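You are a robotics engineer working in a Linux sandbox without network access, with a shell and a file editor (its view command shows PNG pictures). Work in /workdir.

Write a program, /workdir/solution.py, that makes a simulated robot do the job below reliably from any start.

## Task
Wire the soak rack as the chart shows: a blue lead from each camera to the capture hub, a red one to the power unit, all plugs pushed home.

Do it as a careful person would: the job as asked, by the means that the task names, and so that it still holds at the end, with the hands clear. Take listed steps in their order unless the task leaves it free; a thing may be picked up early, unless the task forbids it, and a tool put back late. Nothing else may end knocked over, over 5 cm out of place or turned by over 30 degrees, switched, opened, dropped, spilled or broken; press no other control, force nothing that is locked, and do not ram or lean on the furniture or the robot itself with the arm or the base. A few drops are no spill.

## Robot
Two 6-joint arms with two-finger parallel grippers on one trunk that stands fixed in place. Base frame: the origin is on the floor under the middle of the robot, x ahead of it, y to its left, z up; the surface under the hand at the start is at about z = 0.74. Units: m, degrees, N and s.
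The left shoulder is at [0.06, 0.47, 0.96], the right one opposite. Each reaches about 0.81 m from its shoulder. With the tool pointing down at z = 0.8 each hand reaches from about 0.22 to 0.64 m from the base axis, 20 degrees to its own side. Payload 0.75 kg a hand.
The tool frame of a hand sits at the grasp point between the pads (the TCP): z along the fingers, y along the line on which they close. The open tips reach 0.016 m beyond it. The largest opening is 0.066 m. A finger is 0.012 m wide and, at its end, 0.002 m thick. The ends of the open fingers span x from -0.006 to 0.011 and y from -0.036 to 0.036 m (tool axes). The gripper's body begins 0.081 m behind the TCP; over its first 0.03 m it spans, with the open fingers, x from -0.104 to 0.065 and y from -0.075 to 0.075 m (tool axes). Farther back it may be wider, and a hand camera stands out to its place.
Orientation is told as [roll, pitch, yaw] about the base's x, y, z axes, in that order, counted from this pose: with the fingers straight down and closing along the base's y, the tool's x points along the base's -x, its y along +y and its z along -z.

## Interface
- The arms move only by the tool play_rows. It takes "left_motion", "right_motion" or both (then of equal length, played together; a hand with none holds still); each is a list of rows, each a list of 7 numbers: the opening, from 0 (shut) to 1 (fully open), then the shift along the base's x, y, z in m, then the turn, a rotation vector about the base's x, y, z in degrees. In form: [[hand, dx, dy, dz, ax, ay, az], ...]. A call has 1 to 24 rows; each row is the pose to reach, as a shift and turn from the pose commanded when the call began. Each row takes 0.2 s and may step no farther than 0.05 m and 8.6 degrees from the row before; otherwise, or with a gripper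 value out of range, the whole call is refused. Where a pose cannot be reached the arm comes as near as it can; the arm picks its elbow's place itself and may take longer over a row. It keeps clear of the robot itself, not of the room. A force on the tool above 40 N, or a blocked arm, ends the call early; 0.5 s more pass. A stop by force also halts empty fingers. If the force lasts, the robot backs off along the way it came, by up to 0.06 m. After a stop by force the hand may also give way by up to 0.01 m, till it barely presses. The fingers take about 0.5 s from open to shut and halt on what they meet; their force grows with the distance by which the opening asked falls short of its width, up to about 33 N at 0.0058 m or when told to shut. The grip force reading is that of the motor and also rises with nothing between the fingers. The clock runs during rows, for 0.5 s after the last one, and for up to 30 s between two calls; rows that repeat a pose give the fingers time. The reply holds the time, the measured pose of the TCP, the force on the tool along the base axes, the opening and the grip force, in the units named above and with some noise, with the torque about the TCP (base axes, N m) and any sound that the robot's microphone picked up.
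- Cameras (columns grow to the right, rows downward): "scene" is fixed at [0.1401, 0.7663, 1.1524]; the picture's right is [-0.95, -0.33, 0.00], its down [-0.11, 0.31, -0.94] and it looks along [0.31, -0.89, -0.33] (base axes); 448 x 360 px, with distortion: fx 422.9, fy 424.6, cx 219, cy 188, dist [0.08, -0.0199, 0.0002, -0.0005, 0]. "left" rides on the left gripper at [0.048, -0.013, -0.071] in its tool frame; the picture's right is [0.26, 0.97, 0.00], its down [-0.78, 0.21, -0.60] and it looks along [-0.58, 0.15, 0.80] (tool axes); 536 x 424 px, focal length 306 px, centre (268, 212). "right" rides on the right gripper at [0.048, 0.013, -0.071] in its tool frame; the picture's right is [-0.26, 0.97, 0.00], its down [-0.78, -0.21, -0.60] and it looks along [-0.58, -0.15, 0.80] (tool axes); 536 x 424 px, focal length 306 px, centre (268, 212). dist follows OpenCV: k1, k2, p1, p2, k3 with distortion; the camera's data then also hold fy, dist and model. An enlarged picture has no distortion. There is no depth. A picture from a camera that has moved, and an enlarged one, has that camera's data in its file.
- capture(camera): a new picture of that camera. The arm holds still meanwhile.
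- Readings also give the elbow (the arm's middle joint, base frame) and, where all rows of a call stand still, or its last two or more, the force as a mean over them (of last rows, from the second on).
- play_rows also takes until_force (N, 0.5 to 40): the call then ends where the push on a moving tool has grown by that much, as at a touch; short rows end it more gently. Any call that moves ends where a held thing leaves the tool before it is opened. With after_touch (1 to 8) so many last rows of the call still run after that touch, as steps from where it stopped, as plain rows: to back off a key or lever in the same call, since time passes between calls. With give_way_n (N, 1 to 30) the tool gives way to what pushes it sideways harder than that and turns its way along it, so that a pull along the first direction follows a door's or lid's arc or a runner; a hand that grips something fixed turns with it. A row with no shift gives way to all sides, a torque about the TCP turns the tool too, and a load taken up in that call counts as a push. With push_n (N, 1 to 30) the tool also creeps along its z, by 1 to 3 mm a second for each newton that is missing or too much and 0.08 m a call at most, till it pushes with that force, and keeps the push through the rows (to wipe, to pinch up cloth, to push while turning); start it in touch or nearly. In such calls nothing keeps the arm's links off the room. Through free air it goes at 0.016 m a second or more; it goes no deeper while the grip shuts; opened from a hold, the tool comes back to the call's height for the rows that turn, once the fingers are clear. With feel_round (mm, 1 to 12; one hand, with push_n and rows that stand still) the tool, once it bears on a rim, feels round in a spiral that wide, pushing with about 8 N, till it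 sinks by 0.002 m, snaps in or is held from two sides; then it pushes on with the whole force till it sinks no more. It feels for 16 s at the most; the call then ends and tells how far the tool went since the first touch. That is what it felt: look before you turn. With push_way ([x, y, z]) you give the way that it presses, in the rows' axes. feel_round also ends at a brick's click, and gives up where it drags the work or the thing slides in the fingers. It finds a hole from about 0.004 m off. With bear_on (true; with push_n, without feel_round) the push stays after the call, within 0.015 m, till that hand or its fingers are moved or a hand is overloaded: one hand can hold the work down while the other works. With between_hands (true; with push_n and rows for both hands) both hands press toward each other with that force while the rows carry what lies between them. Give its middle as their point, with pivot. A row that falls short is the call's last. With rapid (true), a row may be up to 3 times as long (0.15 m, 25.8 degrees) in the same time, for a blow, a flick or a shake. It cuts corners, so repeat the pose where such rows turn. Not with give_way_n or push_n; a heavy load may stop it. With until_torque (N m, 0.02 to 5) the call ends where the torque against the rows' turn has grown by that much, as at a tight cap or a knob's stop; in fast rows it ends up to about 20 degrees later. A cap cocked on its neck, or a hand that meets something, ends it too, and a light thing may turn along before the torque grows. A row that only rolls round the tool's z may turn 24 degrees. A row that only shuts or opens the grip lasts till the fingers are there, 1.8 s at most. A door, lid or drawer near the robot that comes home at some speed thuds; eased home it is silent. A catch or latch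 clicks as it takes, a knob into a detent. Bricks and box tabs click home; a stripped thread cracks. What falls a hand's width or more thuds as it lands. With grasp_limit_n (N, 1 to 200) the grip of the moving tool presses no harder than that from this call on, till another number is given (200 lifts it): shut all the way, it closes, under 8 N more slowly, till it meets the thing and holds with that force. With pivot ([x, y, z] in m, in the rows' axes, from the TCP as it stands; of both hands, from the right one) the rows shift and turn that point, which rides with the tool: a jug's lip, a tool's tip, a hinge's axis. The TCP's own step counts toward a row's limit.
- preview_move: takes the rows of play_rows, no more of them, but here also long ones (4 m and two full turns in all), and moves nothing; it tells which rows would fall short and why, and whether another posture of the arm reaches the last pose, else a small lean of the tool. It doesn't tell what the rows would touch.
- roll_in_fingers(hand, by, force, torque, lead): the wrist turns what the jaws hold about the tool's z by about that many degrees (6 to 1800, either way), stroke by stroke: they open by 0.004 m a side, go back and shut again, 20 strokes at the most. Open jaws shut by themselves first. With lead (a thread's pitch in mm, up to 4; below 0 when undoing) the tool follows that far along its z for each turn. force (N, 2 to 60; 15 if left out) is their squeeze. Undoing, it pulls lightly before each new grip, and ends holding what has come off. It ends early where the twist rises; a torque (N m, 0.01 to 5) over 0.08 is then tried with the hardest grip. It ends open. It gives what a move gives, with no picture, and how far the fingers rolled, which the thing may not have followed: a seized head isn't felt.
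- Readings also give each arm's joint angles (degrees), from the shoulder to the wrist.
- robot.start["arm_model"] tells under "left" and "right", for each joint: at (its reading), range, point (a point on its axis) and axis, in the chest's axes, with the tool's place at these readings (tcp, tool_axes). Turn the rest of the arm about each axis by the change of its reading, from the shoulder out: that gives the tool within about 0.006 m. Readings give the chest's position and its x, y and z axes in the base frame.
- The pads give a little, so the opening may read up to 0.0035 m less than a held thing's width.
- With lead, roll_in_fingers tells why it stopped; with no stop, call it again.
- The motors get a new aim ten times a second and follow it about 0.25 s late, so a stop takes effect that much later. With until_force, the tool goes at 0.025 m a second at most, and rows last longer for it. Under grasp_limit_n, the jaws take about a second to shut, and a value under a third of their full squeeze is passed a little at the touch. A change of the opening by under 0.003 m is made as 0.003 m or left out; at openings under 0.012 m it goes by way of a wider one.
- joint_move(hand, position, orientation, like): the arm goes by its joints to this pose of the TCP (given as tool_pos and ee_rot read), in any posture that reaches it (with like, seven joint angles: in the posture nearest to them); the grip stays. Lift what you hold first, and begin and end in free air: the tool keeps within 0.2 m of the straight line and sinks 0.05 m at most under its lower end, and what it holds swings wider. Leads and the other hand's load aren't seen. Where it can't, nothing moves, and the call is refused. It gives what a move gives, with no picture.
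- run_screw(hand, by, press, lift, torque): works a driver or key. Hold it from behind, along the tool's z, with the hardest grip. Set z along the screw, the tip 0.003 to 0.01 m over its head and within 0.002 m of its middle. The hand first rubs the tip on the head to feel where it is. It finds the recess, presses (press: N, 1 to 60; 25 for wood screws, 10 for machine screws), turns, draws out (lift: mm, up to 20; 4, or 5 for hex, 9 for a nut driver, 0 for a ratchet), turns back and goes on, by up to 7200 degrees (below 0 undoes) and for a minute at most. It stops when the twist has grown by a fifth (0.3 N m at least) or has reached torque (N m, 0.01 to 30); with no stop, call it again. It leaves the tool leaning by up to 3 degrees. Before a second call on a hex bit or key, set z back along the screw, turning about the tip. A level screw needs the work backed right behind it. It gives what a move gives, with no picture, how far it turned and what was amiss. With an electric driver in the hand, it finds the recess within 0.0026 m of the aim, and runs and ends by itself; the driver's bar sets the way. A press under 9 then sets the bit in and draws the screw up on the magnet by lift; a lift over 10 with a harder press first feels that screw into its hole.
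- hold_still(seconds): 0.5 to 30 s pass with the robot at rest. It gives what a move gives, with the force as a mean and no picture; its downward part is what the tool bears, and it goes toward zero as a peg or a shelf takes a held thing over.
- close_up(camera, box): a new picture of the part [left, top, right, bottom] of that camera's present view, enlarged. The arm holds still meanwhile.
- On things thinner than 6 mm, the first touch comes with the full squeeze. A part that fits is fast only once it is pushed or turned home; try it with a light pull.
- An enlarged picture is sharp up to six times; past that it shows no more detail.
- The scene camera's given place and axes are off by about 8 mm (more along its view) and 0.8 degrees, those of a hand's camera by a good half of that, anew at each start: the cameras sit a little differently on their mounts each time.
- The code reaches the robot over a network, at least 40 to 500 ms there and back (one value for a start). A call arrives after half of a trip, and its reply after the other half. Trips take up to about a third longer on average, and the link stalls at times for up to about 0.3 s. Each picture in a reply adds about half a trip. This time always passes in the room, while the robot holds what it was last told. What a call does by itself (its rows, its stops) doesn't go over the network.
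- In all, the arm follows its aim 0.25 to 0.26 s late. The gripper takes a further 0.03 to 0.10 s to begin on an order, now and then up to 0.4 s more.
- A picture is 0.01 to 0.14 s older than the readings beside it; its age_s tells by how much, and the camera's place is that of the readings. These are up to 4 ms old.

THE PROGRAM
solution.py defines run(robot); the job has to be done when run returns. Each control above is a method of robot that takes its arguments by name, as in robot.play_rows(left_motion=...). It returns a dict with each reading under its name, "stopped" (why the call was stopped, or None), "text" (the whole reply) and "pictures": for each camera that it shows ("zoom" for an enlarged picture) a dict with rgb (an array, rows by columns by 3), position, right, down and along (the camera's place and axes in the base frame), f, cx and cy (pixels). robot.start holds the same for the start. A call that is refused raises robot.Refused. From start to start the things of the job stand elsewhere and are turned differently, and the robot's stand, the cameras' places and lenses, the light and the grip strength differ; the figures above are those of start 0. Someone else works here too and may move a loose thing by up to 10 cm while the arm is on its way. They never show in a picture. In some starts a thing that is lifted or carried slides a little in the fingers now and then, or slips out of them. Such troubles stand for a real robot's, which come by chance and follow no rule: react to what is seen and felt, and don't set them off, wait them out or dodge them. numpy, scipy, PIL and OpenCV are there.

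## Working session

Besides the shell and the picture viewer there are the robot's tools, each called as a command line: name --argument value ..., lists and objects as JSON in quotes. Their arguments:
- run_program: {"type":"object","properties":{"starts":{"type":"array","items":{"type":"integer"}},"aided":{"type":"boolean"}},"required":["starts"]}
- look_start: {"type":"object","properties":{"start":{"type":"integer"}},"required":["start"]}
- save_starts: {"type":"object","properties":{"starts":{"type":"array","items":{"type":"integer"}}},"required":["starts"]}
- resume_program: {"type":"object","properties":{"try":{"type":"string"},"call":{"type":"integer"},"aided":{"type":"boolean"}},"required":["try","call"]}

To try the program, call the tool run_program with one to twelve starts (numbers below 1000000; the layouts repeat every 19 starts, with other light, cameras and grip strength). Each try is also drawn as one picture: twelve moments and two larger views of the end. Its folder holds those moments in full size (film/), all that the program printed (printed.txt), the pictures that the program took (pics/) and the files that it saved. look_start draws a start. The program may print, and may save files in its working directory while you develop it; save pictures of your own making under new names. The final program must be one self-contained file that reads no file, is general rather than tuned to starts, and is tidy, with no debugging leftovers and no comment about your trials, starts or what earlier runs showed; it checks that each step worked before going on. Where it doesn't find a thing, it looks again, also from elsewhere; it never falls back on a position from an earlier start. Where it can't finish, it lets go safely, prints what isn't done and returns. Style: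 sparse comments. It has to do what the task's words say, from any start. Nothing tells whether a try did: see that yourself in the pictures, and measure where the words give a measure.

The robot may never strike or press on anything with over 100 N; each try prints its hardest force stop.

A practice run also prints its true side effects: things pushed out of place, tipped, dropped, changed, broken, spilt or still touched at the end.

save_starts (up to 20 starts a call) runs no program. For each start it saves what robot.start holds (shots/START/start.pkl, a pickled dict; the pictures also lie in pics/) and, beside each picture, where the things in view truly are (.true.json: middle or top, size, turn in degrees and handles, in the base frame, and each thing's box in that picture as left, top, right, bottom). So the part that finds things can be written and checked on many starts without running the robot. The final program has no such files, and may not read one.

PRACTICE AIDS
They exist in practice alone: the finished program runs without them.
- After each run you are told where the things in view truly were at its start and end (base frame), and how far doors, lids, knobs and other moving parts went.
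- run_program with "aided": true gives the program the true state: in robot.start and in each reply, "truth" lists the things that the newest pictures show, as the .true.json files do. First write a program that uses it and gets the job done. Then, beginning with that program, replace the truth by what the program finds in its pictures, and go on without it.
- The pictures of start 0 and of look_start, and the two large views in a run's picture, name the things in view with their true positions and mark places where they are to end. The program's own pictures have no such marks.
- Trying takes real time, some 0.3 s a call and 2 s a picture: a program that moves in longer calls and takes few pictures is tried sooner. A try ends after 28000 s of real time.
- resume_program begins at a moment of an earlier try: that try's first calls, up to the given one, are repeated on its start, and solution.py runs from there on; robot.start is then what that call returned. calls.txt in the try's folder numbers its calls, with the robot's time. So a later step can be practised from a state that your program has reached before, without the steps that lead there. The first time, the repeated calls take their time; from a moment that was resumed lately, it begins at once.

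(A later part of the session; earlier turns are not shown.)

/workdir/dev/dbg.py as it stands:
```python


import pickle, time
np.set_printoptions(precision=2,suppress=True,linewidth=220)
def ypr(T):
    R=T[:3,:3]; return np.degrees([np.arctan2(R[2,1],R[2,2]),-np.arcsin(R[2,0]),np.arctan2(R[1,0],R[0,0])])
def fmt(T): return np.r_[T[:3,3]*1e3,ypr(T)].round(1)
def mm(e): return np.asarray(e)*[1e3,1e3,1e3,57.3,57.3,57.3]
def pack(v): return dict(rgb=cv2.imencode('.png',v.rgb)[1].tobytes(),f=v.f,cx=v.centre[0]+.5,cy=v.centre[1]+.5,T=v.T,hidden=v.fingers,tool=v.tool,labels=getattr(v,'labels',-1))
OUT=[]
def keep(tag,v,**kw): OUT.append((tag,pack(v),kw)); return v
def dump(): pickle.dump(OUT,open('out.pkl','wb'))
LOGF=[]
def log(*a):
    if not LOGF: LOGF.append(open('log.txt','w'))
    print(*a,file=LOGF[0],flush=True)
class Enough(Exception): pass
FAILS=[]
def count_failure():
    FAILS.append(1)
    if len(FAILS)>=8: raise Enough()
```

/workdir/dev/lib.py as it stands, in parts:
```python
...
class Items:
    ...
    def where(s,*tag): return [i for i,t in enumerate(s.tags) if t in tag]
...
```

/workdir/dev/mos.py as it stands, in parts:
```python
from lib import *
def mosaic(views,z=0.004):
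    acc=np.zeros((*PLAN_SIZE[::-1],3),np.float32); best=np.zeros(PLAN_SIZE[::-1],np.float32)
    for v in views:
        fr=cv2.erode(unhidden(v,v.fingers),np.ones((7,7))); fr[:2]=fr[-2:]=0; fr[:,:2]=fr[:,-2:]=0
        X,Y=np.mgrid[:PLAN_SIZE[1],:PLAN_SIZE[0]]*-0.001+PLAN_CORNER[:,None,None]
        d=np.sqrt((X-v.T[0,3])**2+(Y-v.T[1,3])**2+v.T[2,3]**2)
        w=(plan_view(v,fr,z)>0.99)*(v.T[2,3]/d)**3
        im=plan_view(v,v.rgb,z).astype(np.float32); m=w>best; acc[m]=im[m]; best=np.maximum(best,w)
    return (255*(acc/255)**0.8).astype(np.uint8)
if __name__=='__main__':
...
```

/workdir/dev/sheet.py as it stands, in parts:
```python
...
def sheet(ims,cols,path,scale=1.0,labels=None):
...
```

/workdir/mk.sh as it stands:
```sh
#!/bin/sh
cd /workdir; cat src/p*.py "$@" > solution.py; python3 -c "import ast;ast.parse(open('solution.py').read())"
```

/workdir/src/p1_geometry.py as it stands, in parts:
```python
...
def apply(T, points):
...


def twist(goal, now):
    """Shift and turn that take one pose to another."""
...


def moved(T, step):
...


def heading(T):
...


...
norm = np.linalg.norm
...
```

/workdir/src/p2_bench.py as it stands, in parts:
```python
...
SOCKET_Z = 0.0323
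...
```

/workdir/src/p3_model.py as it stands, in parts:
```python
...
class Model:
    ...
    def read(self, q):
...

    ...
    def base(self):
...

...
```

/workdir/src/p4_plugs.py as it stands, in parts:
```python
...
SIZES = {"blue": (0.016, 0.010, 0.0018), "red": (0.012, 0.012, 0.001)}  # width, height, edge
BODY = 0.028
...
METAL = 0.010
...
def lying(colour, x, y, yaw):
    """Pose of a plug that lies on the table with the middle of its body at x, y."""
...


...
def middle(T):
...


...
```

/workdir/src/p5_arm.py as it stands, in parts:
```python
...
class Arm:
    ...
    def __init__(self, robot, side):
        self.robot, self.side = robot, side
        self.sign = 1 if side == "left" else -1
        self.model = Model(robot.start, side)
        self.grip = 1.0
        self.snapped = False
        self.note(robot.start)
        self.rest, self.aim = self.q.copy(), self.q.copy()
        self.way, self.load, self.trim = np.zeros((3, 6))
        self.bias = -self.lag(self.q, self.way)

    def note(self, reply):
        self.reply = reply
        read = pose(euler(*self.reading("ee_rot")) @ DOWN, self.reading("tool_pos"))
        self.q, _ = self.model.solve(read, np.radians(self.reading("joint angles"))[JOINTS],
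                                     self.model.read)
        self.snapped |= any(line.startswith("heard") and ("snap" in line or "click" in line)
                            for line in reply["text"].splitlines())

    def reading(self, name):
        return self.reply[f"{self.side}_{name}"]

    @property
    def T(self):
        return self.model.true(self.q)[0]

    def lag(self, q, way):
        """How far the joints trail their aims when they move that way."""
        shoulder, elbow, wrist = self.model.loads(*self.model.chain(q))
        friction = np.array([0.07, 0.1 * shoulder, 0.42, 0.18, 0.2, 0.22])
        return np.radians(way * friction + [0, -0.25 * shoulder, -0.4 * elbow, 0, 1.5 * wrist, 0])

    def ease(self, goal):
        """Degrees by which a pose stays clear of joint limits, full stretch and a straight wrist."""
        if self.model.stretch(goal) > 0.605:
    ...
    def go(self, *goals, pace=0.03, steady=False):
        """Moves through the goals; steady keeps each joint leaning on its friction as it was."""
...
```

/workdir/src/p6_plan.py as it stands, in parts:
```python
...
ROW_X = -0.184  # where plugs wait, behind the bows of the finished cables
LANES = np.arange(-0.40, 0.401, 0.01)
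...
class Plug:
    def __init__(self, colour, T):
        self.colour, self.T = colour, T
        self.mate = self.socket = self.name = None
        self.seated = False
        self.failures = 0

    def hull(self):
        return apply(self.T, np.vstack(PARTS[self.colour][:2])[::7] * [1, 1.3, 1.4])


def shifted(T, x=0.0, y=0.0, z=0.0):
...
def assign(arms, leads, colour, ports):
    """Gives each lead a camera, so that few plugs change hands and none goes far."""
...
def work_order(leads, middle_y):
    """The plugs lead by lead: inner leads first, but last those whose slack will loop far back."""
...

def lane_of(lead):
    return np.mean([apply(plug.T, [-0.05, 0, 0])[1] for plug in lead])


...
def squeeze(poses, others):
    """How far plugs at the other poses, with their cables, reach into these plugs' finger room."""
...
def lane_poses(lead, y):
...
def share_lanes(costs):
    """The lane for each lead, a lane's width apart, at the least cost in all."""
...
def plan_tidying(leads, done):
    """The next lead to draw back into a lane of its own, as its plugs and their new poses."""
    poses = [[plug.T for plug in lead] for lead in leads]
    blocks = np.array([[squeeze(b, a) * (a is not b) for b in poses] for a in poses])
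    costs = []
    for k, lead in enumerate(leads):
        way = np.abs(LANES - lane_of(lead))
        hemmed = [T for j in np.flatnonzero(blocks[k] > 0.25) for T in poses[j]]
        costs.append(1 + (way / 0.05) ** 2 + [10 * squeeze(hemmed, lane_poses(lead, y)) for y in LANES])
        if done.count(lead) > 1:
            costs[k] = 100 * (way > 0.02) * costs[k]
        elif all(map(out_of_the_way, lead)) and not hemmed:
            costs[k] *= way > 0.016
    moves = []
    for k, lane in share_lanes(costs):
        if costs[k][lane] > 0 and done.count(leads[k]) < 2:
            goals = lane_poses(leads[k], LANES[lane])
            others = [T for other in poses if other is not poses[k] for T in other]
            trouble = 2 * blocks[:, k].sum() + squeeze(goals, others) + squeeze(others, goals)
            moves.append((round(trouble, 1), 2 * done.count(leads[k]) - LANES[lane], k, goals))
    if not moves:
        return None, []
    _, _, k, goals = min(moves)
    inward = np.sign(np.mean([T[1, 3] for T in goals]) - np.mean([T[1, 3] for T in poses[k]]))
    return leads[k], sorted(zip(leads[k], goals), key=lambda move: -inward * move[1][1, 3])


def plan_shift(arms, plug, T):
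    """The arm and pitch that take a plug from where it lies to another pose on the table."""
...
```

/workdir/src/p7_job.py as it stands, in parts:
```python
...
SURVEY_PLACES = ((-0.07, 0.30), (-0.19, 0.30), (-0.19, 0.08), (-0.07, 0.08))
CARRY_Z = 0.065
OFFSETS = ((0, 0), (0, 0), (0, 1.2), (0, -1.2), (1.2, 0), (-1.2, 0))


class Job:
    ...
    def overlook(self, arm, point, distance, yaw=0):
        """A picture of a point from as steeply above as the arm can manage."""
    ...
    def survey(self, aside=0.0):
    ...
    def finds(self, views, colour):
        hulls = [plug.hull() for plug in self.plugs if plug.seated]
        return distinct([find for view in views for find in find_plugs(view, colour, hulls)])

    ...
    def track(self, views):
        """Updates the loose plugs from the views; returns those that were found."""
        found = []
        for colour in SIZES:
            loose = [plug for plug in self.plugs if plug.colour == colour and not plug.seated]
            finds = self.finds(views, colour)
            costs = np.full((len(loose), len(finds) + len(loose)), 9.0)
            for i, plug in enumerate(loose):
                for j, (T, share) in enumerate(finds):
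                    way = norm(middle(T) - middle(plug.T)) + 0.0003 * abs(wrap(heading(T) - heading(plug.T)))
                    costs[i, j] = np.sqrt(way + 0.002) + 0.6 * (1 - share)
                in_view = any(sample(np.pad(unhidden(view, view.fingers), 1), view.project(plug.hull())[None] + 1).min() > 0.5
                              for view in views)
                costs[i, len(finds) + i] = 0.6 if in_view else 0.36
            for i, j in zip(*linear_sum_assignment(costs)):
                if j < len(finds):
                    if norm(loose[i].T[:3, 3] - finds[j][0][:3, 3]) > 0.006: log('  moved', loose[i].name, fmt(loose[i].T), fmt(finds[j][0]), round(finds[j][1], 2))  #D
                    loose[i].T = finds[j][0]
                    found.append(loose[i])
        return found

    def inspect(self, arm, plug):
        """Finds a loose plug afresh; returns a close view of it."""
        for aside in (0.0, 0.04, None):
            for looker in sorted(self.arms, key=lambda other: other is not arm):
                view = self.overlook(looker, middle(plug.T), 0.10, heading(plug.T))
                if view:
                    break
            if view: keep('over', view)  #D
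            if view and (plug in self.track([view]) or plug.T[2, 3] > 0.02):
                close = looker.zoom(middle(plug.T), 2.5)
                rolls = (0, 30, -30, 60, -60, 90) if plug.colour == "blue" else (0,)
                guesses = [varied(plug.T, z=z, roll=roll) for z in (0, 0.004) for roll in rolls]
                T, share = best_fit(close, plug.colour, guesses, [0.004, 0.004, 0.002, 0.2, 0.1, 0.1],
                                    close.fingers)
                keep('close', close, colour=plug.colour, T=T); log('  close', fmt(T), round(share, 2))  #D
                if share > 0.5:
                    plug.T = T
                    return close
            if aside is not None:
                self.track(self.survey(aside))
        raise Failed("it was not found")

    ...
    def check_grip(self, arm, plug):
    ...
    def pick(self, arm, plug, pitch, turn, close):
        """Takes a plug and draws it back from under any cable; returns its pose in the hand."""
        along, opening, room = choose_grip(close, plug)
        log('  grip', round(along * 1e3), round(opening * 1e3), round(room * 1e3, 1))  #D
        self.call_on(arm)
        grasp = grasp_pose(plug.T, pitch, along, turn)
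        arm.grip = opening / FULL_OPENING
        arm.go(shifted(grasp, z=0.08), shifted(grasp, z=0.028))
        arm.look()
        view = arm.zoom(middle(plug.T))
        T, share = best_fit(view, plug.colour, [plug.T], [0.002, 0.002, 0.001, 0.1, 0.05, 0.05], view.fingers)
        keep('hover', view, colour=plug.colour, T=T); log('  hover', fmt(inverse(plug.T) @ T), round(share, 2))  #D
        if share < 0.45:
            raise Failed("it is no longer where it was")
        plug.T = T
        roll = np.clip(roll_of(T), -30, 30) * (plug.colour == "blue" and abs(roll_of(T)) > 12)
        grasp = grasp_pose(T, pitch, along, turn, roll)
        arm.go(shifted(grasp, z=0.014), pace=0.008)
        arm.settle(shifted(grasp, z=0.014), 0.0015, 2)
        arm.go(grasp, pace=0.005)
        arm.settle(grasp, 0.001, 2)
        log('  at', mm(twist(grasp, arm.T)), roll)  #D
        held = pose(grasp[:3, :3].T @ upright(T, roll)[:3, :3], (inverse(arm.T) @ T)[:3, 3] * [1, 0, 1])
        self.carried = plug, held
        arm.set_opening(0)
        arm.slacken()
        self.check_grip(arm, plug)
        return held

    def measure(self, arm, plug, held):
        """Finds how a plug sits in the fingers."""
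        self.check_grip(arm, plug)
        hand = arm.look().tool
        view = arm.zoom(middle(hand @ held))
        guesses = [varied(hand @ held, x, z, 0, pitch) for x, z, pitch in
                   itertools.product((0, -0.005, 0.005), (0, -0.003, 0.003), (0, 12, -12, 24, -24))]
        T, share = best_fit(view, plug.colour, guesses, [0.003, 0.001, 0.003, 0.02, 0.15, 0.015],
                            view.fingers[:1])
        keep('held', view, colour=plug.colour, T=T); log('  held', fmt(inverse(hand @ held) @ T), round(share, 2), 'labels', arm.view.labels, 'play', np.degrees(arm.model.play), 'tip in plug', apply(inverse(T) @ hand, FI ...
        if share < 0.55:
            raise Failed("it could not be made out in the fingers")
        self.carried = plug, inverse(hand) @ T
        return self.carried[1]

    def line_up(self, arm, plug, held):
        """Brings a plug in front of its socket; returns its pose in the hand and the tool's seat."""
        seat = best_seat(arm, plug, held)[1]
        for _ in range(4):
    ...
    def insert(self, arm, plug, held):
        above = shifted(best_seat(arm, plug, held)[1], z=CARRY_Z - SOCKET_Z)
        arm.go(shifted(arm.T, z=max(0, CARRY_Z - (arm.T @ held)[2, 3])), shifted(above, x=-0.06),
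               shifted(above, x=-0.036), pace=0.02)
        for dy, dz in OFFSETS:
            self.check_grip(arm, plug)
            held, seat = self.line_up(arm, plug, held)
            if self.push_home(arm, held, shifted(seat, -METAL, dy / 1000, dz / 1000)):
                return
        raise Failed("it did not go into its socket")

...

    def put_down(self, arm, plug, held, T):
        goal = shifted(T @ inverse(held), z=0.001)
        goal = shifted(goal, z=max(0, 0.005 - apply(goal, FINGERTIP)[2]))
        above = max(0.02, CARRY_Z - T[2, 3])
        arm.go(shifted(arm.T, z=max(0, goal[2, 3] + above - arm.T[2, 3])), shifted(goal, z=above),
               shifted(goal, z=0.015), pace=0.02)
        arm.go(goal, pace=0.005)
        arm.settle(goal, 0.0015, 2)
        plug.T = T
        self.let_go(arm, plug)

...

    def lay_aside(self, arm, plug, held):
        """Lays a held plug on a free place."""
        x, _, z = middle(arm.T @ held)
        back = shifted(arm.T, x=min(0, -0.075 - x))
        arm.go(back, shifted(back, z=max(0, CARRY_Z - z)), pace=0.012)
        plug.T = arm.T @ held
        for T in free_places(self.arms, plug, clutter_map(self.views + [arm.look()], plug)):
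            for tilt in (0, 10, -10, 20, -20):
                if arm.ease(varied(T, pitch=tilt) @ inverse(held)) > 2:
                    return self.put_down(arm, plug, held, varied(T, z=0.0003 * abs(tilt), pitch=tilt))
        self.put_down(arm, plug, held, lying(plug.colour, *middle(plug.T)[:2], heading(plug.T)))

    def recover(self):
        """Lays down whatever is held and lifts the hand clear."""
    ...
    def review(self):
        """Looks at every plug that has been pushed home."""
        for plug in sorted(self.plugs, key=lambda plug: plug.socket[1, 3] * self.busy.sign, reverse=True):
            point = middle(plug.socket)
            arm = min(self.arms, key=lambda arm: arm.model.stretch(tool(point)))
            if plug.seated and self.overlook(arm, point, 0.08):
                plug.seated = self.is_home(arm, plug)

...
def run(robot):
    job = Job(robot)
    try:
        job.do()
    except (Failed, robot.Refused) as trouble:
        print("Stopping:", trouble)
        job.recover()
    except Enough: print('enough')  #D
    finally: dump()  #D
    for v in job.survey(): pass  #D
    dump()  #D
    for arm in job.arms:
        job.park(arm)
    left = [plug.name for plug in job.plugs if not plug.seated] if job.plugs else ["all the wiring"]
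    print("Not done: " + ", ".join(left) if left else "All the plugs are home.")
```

View /workdir/v/a.png

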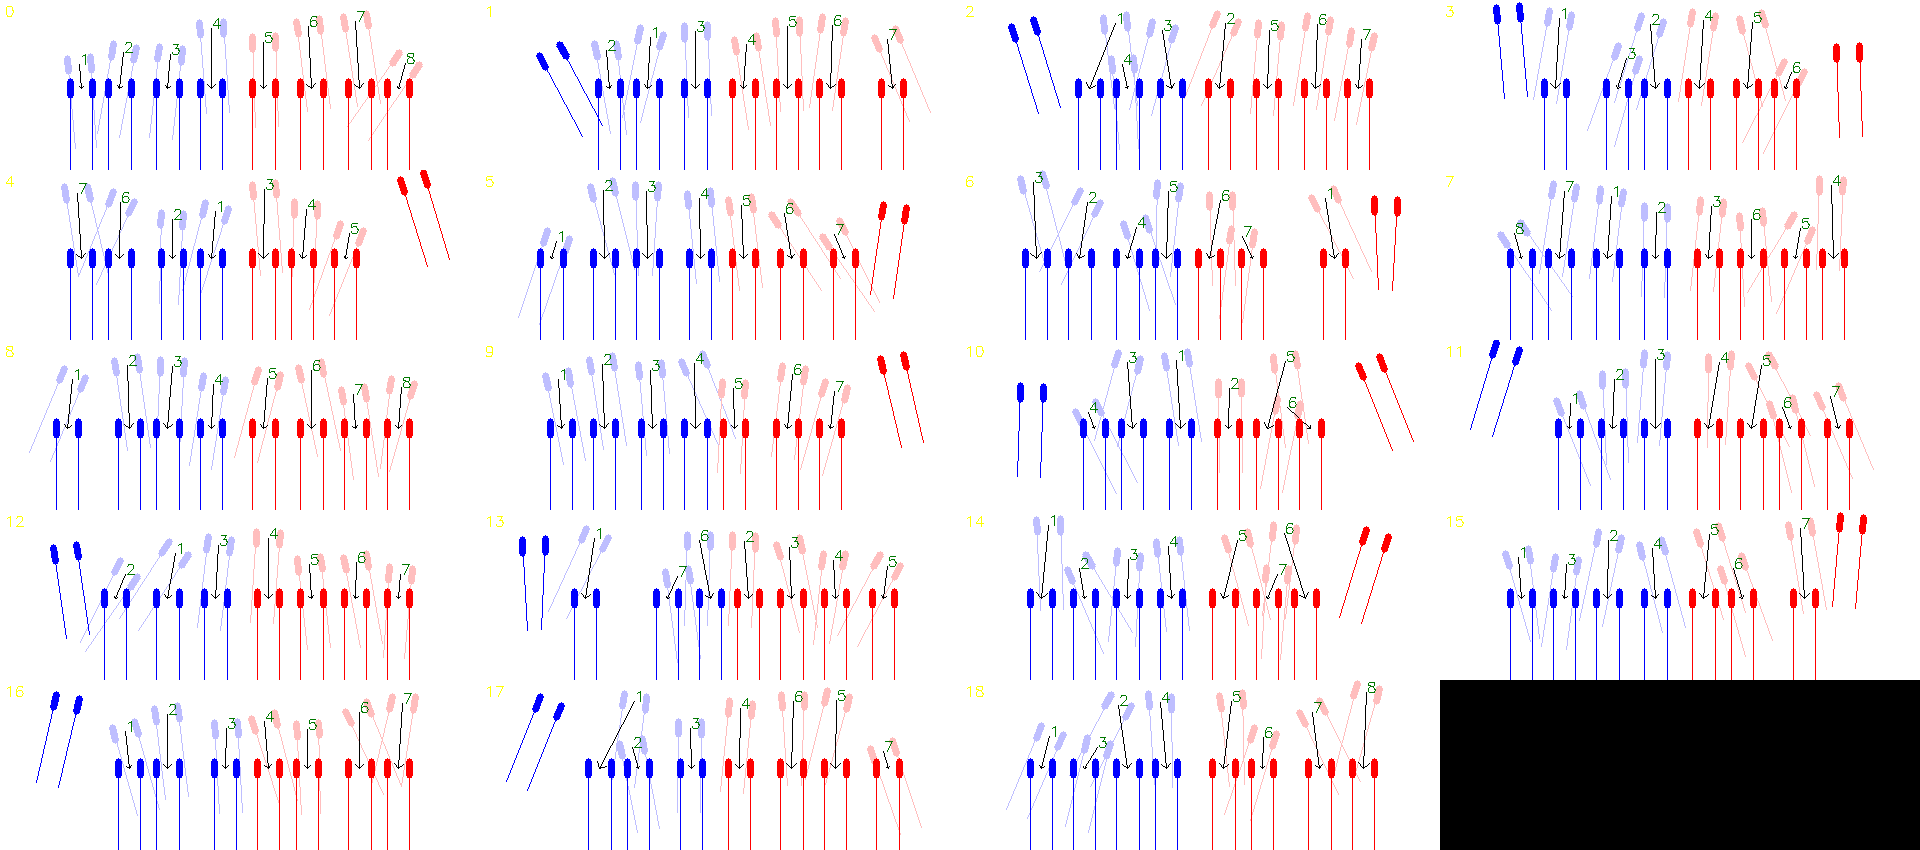

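```bash
cd /workdir && python - <<'E'
s=open('src/p6_plan.py').read()
a=s.index("    costs = []\n    for k, lead in enumerate(leads):"); b=s.index("    if not moves:")
s=s[:a]+'''    costs, stays = [], []
    for k, lead in enumerate(leads):
        hemmed = [T for j in np.flatnonzero(blocks[k] > 0.25) for T in poses[j]]
        move = 1 + ((LANES - lane_of(lead, -0.05)) / 0.05) ** 2
        move += [10 * squeeze(hemmed, lane_poses(lead, y)) for y in LANES]
        here = np.clip(lane_of(lead, min(0, ROW_X - poses[k][0][0, 3])), LANES[0], LANES[-1])
        stay = ((LANES - here) / 0.015) ** 2
        settled = all(map(out_of_the_way, lead)) and not hemmed
        stays.append((stay < move) & (stay < 2) & settled | (done.count(lead) > 1))
        costs.append(np.where(stays[k], stay, move))
    moves = []
    for k, lane in share_lanes(costs):
        if not stays[k][lane]:
            goals = lane_poses(leads[k], LANES[lane])
            others = [T for other in poses if other is not poses[k] for T in other]
            trouble = 2 * blocks[:, k].sum() + squeeze(goals, others) + squeeze(others, goals)
            moves.append((round(trouble, 1), 2 * done.count(leads[k]) - LANES[lane], k, goals))
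'''+s[b:]
s=s.replace('''def lane_of(lead):
    return np.mean([apply(plug.T, [-0.05, 0, 0])[1] for plug in lead])''','''def lane_of(lead, along=0):
    return np.mean([apply(plug.T, [along, 0, 0])[1] for plug in lead])''')
s=s.replace('''    inward = np.sign(np.mean([T[1, 3] for T in goals]) - np.mean([T[1, 3] for T in poses[k]]))
    return leads[k], sorted(zip(leads[k], goals), key=lambda move: -inward * move[1][1, 3])''','''    way = np.mean([T[1, 3] for T in goals]) - lane_of(leads[k], ROW_X - poses[k][0][0, 3])
    return leads[k], sorted(zip(leads[k], goals), key=lambda move: -way * move[1][1, 3])''')
open('src/p6_plan.py','w').write(s)

s=open('src/p7_job.py').read()
s=s.replace('''        self.check_grip(arm, plug)
        return held

    def measure''','''        self.check_grip(arm, plug)
        back = -T[:3, 0] * [1, 1, 0] * (0.03 if room < 0.008 or T[0, 3] > -0.05 else 0)
        rise = [0, 0, 0.004 * (T[2, 3] < 0.02)]
        arm.go(moved(grasp, back + rise), moved(grasp, back + [0, 0, 0.028]), pace=0.012)
        return held

    def carry(self, arm, plug, held, goal, height):
        """Crosses to a pose as high up as is asked and as the cable allows, to keep it off the others."""
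        start, path = arm.T, []
        for share in np.linspace(0, 1, 5):
            T = moved(start, share * twist(goal, start))
            rear = apply(T @ held, [-BODY, 0, 0])
            level = height
            if plug.mate.seated:
                chord = norm((rear - apply(plug.mate.socket, [-BODY, 0, 0]))[:2])
                level = min(height, max(CARRY_Z, SOCKET_Z + np.sqrt(max(0, TAUT ** 2 - chord ** 2))))
            rises = np.linspace(max(0, level - rear[2]), 0, 5)
            path.append(shifted(T, z=next((z for z in rises if arm.ease(shifted(T, z=z)) > 0), 0)))
        arm.go(*path, goal, pace=0.02)

    def measure''')
s=s.replace('''        arm.go(shifted(arm.T, z=max(0, CARRY_Z - (arm.T @ held)[2, 3])), shifted(above, x=-0.06),
               shifted(above, x=-0.036), pace=0.02)
''','''        self.carry(arm, plug, held, shifted(above, x=-0.05), 0.14 if plug.mate.seated else 0.085)
        arm.go(shifted(above, x=-0.036), pace=0.02)
''')
s=s.replace('''    def put_down(self, arm, plug, held, T):''','''    def put_down(self, arm, plug, held, T, height=CARRY_Z):''')
s=s.replace('''        above = max(0.02, CARRY_Z - T[2, 3])
        arm.go(shifted(arm.T, z=max(0, goal[2, 3] + above - arm.T[2, 3])), shifted(goal, z=above),
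               shifted(goal, z=0.015), pace=0.02)
''','''        self.carry(arm, plug, held, shifted(goal, z=0.015), height)
''')
s=s.replace("CARRY_Z = 0.065\n","CARRY_Z = 0.065\nTAUT = 0.28\n")
s=s.replace('''    def lay_aside(''','''    def shift(self, plug, T):
        """Moves a loose plug to another pose on the table."""
        arms = sorted(self.arms, key=lambda arm: arm is not self.busy)
        close = self.inspect(plan_shift(arms, plug, T)[0], plug)
        if norm(middle(plug.T) - middle(T)) > 0.012 or abs(heading(plug.T)) > 20:
            arm, pitch = plan_shift(arms, plug, T)
            self.put_down(arm, plug, self.pick(arm, plug, pitch, 0, close), T, 0.035)

    def tidy(self, leads):
        """Draws the loose leads back side by side, so that no finished cable will lie on a plug."""
        done = []
        while True:
            lead, moves = plan_tidying(leads, done)
            if not lead:
                return
            done.append(lead)
            try:
                for plug, T in moves:
                    log('== tidy', plug.name, fmt(plug.T), fmt(T), 't', self.busy.reply['time'], 'pic', len(OUT))  #D
                    self.shift(plug, T)
            except Failed as trouble:
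                print(f"While drawing a {lead[0].colour} lead back: {trouble}")
                log('  FAILED', trouble)  #D
                self.recover()
            view = self.overlook(self.busy, [ROW_X + 0.02, lane_of(lead), 0], 0.15)
            if view: keep('after', view)  #D
            self.track([view] if view else [])

    def lay_aside(''')
s=s.replace('''        for colour in SIZES:
            assign(self.arms, leads[colour], colour, wiring[colour])
        self.plugs = work_order(leads["blue"] + leads["red"])
''','''        both = leads["blue"] + leads["red"]
        self.plugs = [plug for lead in both for plug in lead]
        keep('mark', self.views[-1])  #D
        self.tidy(both)
        self.track(self.survey())
        keep('mark', self.views[-1])  #D
        for colour in SIZES:
            assign(self.arms, leads[colour], colour, wiring[colour])
        self.plugs = work_order(both, self.busy.model.base()[1, 3])
''')
s=s.replace('''    for v in job.survey(): pass  #D''','''    keep('mark', job.views[-1]); job.survey()  #D''')
open('src/p7_job.py','w').write(s)
s=open('src/p6_plan.py').read()
s=s.replace("        self.mate = self.socket = self.name = None\n","        self.mate = self.socket = None\n        self.name = f\"{colour} plug\"\n")
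open('src/p6_plan.py','w').write(s)
E
cat > dev/mos2.py <<'E'
from mos import *
ims=[];lab=[]
for run in sys.argv[1:]:
    O=Items(run); S=O.where('survey'); M=O.where('mark')
    for sel in ([i for i in S if i<M[0]],[i for i in S if i<M[1]][-8:],S[-8:]):
        ims.append(mosaic([O[i][1] for i in sel])[:330,140:1020]); lab.append(run)
sheet(ims,3,'/workdir/v/a.png',0.75,lab)
E
python dev/t20.py | tr '\n' ';'; ./mk.sh dev/dbg.py
```

```text
0 8 1.1;1 7 1.2;2 7 1.2;3 6 0.9;4 7 1.3;5 7 1.2;6 6 1.2;7 8 1.3;8 8 1.4;9 7 1.3;10 6 1.1;11 7 1.2;12 7 0.9;13 7 1.3;14 7 1.3;15 7 1.2;16 7 1.2;17 7 1.3;18 7 1.2;
```

View /workdir/v/a.png

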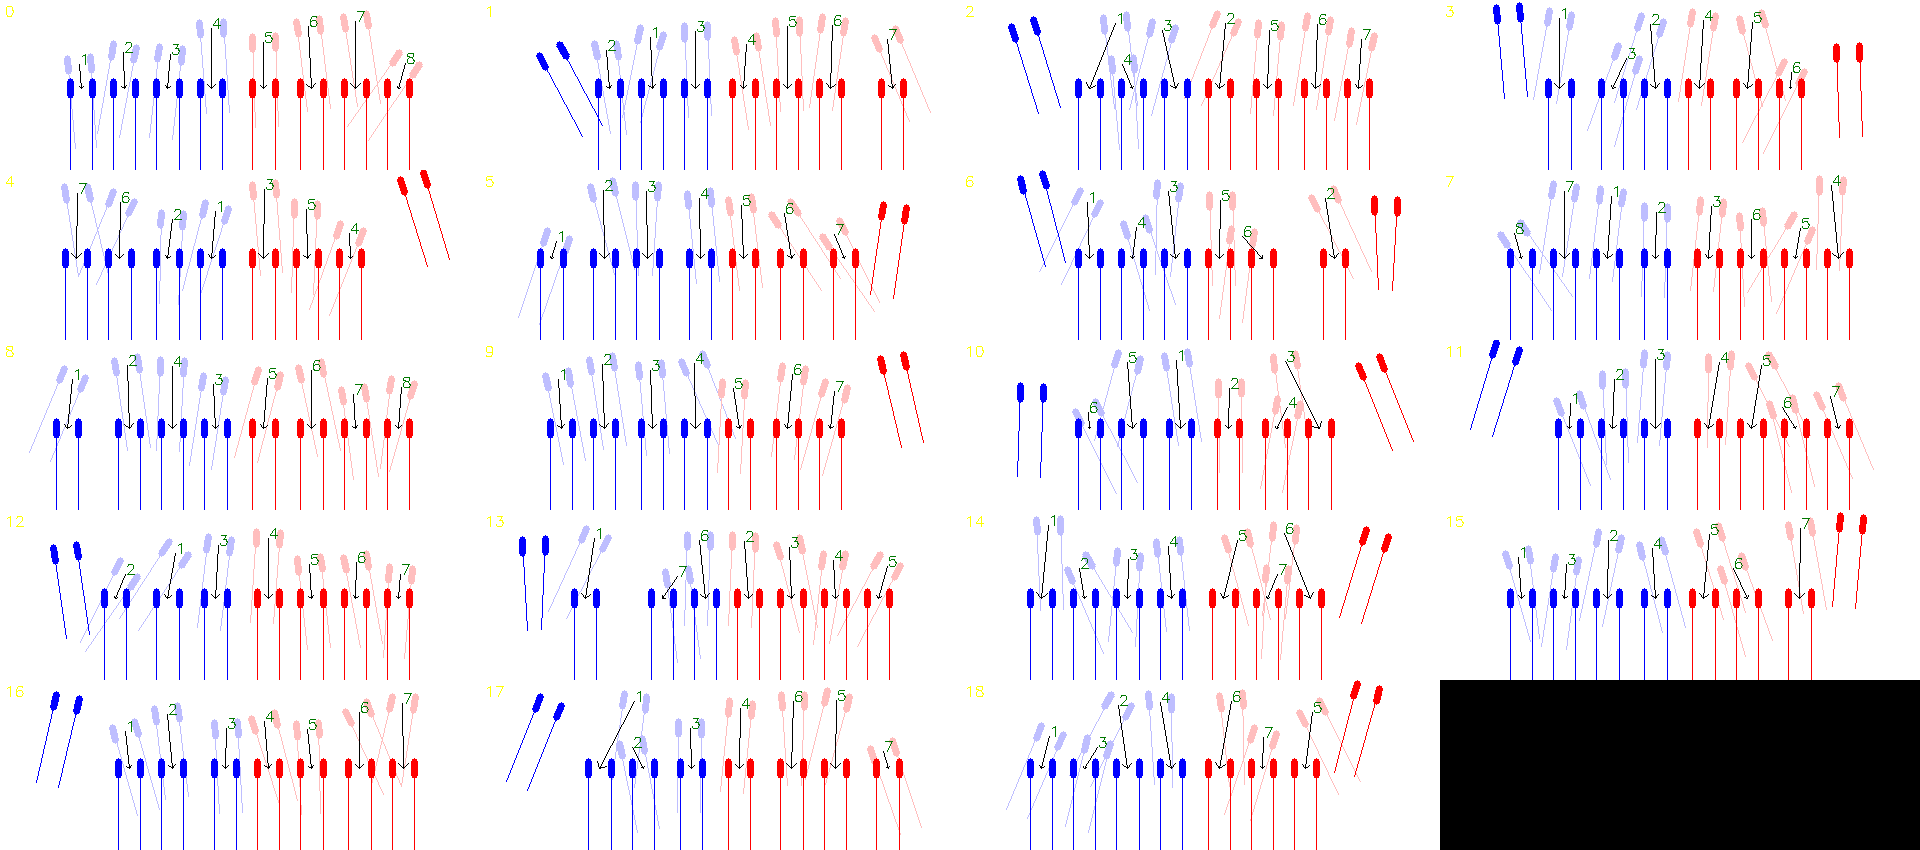

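```bash
cd /workdir && python - <<'E'
s=open('src/p5_arm.py').read()
s=s.replace("        self.snapped = False\n","        self.snapped = self.popped = False\n")
s=s.replace('''        self.snapped |= any(line.startswith("heard") and ("snap" in line or "click" in line)
                            for line in reply["text"].splitlines())
''','''        heard = "".join(line for line in reply["text"].splitlines() if line.startswith("heard"))
        self.snapped |= "snap" in heard or "click" in heard
        self.popped |= "pop" in heard
''')
open('src/p5_arm.py','w').write(s)
s=open('src/p6_plan.py').read()
s=s.replace('''    def hull(self):''','''    @property
    def in_socket(self):
        return self.T[2, 3] > 0.025 and self.T[0, 3] > -METAL

    def hull(self):''')
open('src/p6_plan.py','w').write(s)
s=open('src/p7_job.py').read()
s=s.replace("hulls = [plug.hull() for plug in self.plugs if plug.seated]","hulls = [plug.hull() for plug in self.plugs if plug.in_socket]")
s=s.replace("if plug.colour == colour and not plug.seated]","if plug.colour == colour and not plug.in_socket]")
s=s.replace("or plug.T[2, 3] > 0.02):","or plug.in_socket):")
s=s.replace('''            if aside is not None:
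                self.track(self.survey(aside))''','''            if plug.in_socket:
                plug.T = lying(plug.colour, -0.035, plug.T[1, 3], 0)
            if aside is not None:
                self.track(self.survey(aside))''')
s=s.replace("rise = [0, 0, 0.004 * (T[2, 3] < 0.02)]","rise = [0, 0, 0 if plug.in_socket else 0.004]")
s=s.replace('''                self.recover()
                count_failure()  #D
''','''                self.recover()
                count_failure()  #D
            if any(arm.popped for arm in self.arms):
                self.review()
''')
s=s.replace('''        """Looks at every plug that has been pushed home."""
''','''        """Looks at every plug that has been pushed home."""
        for arm in self.arms:
            arm.popped = False
''')
open('src/p7_job.py','w').write(s)
E
./mk.sh dev/dbg.py
```

```text
(no output)
```

run_program --starts '[1,14,2,17]'

```text
start 1: the program ran to its end; ended at 2429 s after 1644 calls; force stops 0; side effects: none; picture: runs/015_start1/film.png
truly, at the start (base frame, m): data lead middle [0.308, 0.276, 0.742]; data plug middle [0.397, 0.351, 0.745], turned -62.0 degrees; data plug middle [0.419, 0.308, 0.745], turned -62.0 degrees; data lead middle [0.307, 0.203, 0.744]; data plug middle [0.42, 0.239, 0.745], turned -80.0 degrees; data plug middle [0.42, 0.194, 0.745], turned -84.0 degrees; data lead middle [0.336, 0.153, 0.743]; data plug middle [0.453, 0.15, 0.745], turned -101.0 degrees; data plug middle [0.44, 0.103, 0.745], turned -104.0 degrees; data lead middle [0.345, 0.025, 0.742]; data plug middle [0.457, 0.055, 0.745], turned -87.0 degrees; data plug middle [0.46, 0.007, 0.745], turned -87.0 degrees; power lead middle [0.307, -0.053, 0.742]; power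 plug middle [0.422, -0.035, 0.746], turned -93.0 degrees; power plug middle [0.419, -0.083, 0.746], turned -93.0 degrees; power lead middle [0.366, -0.118, 0.742]
truly, at the end (base frame, m): data lead middle [0.42, 0.156, 0.76]; data plug middle [0.519, 0.213, 0.772], turned -90.0 degrees; data plug middle [0.519, 0.112, 0.772], turned -90.0 degrees; data lead middle [0.423, 0.162, 0.763]; data plug middle [0.519, 0.281, 0.772], turned -90.0 degrees; data plug middle [0.519, 0.042, 0.772], turned -90.0 degrees; data lead middle [0.435, 0.114, 0.755]; data plug middle [0.519, 0.247, 0.772], turned -90.0 degrees; data plug middle [0.519, -0.028, 0.772], turned -91.0 degrees; data lead middle [0.435, 0.042, 0.752]; data plug middle [0.519, 0.179, 0.772], turned -90.0 degrees; data plug middle [0.519, -0.098, 0.772], turned -90.0 degrees; power lead middle [0.434, -0.06, 0.753]; power plug middle [0.519, 0.077, 0.771], turned -87.0 degrees; power plug middle [0.519, -0.199, 0.772], turned -90.0 degrees; power lead middle [0.436, -0.135, 0.755]
While drawing a red lead back: it lies out of reach
Trying the red plug for camera B again: it sits badly in the fingers
Trying the blue plug for camera B again: it was not found
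Trying the blue plug for camera B again: it was not found
Trying the blue plug for camera B again: it was not found
Trying the blue plug for camera B again: it was not found
Trying the blue plug for camera B again: the fingers closed to 0 mm
Trying the blue plug for camera B again: it did not go into its socket
All the plugs are home.

start 14: the program ran to its end; ended at 2450 s after 1485 calls; force stops 0; side effects: none; picture: runs/015_start14/film.png
truly, at the start (base frame, m): data lead middle [0.379, 0.209, 0.742]; data plug middle [0.492, 0.236, 0.745], turned -88.0 degrees; data plug middle [0.493, 0.188, 0.745], turned -88.0 degrees; data lead middle [0.31, 0.084, 0.742]; data plug middle [0.388, 0.167, 0.745], turned -67.0 degrees; data plug middle [0.42, 0.128, 0.745], turned -59.0 degrees; data lead middle [0.309, 0.056, 0.745]; data plug middle [0.427, 0.07, 0.745], turned -96.0 degrees; data plug middle [0.417, 0.022, 0.745], turned -93.0 degrees; data lead middle [0.335, -0.049, 0.742]; data plug middle [0.446, -0.014, 0.745], turned -84.0 degrees; data plug middle [0.45, -0.062, 0.745], turned -84.0 degrees; power lead middle [0.373, -0.123, 0.742]; power plug middle [0.488, -0.136, 0.746], turned -108.0 degrees; power plug middle [0.473, -0.182, 0.746], turned -108.0 degrees; power lead middle [0.263, -0.199, 0.742]
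truly, at the end (base frame, m): data lead middle [0.476, 0.05, 0.765]; data plug middle [0.519, 0.181, 0.772], turned -90.0 degrees; data plug middle [0.519, -0.058, 0.772], turned -90.0 degrees; data lead middle [0.401, 0.105, 0.751]; data plug middle [0.519, 0.113, 0.772], turned -90.0 degrees; data plug middle [0.349, 0.149, 0.747], turned 133.0 degrees; data lead middle [0.435, 0.011, 0.754]; data plug middle [0.519, 0.147, 0.772], turned -90.0 degrees; data plug middle [0.519, -0.128, 0.772], turned -90.0 degrees; data lead middle [0.435, -0.059, 0.754]; data plug middle [0.519, 0.079, 0.772], turned -90.0 degrees; data plug middle [0.519, -0.198, 0.772], turned -90.0 degrees; power lead middle [0.434, -0.162, 0.754]; power plug middle [0.519, -0.022, 0.772], turned -90.0 degrees; power plug middle [0.519, -0.299, 0.771], turned -90.0 degrees; power lead middle [0.433, -0.227, 0.755]
While drawing a blue lead back: it was not found
Trying the blue plug for camera A again: it is no longer where it was
Trying the blue plug for camera A again: it is no longer where it was
Trying the blue plug for camera A again: it is no longer where it was
Trying the blue plug for camera A again: it is no longer where it was
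Trying the blue plug for camera A again: it is no longer where it was
Trying the blue plug for camera A again: it is no longer where it was
Trying the blue plug for camera A again: it is no longer where it was
Trying the blue plug for camera A again: it is no longer where it was
enough
Not done: blue plug for camera A

start 2: the program crashed; ended at 109 s after 53 calls; force stops 0; side effects: none; picture: runs/015_start2/film.png
truly, at the start (base frame, m): data lead middle [0.354, 0.384, 0.742]; data plug middle [0.456, 0.44, 0.745], turned -73.0 degrees; data plug middle [0.47, 0.394, 0.745], turned -73.0 degrees; data lead middle [0.277, 0.203, 0.742]; data plug middle [0.389, 0.235, 0.745], turned -85.0 degrees; data plug middle [0.392, 0.19, 0.746], turned -87.0 degrees; data lead middle [0.364, 0.226, 0.743]; data plug middle [0.474, 0.252, 0.745], turned -83.0 degrees; data plug middle [0.48, 0.204, 0.745], turned -83.0 degrees; data lead middle [0.351, 0.159, 0.743]; data plug middle [0.467, 0.154, 0.745], turned -105.0 degrees; data plug middle [0.455, 0.107, 0.745], turned -105.0 degrees; power lead middle [0.349, 0.067, 0.742]; power plug middle [0.465, 0.056, 0.746], turned -108.0 degrees; power plug middle [0.451, 0.01, 0.746], turned -108.0 degrees; power lead middle [0.363, -0.023, 0.742]
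truly, at the end (base frame, m): data lead middle [0.354, 0.384, 0.742]; data plug middle [0.456, 0.44, 0.745], turned -73.0 degrees; data plug middle [0.47, 0.394, 0.745], turned -73.0 degrees; data lead middle [0.277, 0.203, 0.742]; data plug middle [0.389, 0.235, 0.745], turned -85.0 degrees; data plug middle [0.392, 0.19, 0.746], turned -87.0 degrees; data lead middle [0.364, 0.226, 0.743]; data plug middle [0.474, 0.252, 0.745], turned -83.0 degrees; data plug middle [0.48, 0.204, 0.745], turned -83.0 degrees; data lead middle [0.351, 0.159, 0.743]; data plug middle [0.467, 0.154, 0.745], turned -105.0 degrees; data plug middle [0.455, 0.107, 0.745], turned -105.0 degrees; power lead middle [0.349, 0.067, 0.742]; power plug middle [0.465, 0.056, 0.746], turned -108.0 degrees; power plug middle [0.451, 0.01, 0.746], turned -108.0 degrees; power lead middle [0.363, -0.023, 0.742]
Stopping: the chart could not be read
Traceback (most recent call last):
  File "solution.py", line 1566, in run
    keep('mark', job.views[-1]); job.survey()  #D
                 ~~~~~~~~~^^^^
IndexError: list index out of range

start 17: the program ran to its end; ended at 1622 s after 1046 calls; force stops 0; side effects: none; picture: runs/015_start17/film.png
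truly, at the start (base frame, m): data lead middle [0.362, 0.377, 0.742]; data plug middle [0.477, 0.357, 0.745], turned -112.0 degrees; data plug middle [0.459, 0.313, 0.745], turned -112.0 degrees; data lead middle [0.273, 0.139, 0.742]; data plug middle [0.38, 0.184, 0.745], turned -79.0 degrees; data plug middle [0.389, 0.137, 0.745], turned -79.0 degrees; data lead middle [0.368, 0.164, 0.743]; data plug middle [0.483, 0.179, 0.745], turned -98.0 degrees; data plug middle [0.476, 0.132, 0.745], turned -98.0 degrees; data lead middle [0.31, 0.041, 0.742]; data plug middle [0.425, 0.064, 0.745], turned -91.0 degrees; data plug middle [0.424, 0.016, 0.745], turned -91.0 degrees; power lead middle [0.333, -0.024, 0.742]; power plug middle [0.45, -0.026, 0.746], turned -103.0 degrees; power plug middle [0.439, -0.073, 0.746], turned -103.0 degrees; power lead middle [0.333, -0.13, 0.742]
truly, at the end (base frame, m): data lead middle [0.488, 0.091, 0.77]; data plug middle [0.519, -0.028, 0.772], turned -90.0 degrees; data plug middle [0.519, 0.247, 0.772], turned -90.0 degrees; data lead middle [0.423, 0.161, 0.755]; data plug middle [0.518, 0.281, 0.772], turned -89.0 degrees; data plug middle [0.519, 0.042, 0.772], turned -90.0 degrees; data lead middle [0.41, 0.162, 0.756]; data plug middle [0.519, 0.213, 0.772], turned -90.0 degrees; data plug middle [0.519, 0.112, 0.772], turned -90.0 degrees; data lead middle [0.435, 0.04, 0.754]; data plug middle [0.519, 0.179, 0.772], turned -90.0 degrees; data plug middle [0.519, -0.098, 0.772], turned -90.0 degrees; power lead middle [0.434, -0.06, 0.754]; power plug middle [0.519, 0.078, 0.772], turned -89.0 degrees; power plug middle [0.519, -0.199, 0.772], turned -90.0 degrees; power lead middle [0.433, -0.129, 0.755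]
All the plugs are home.
```

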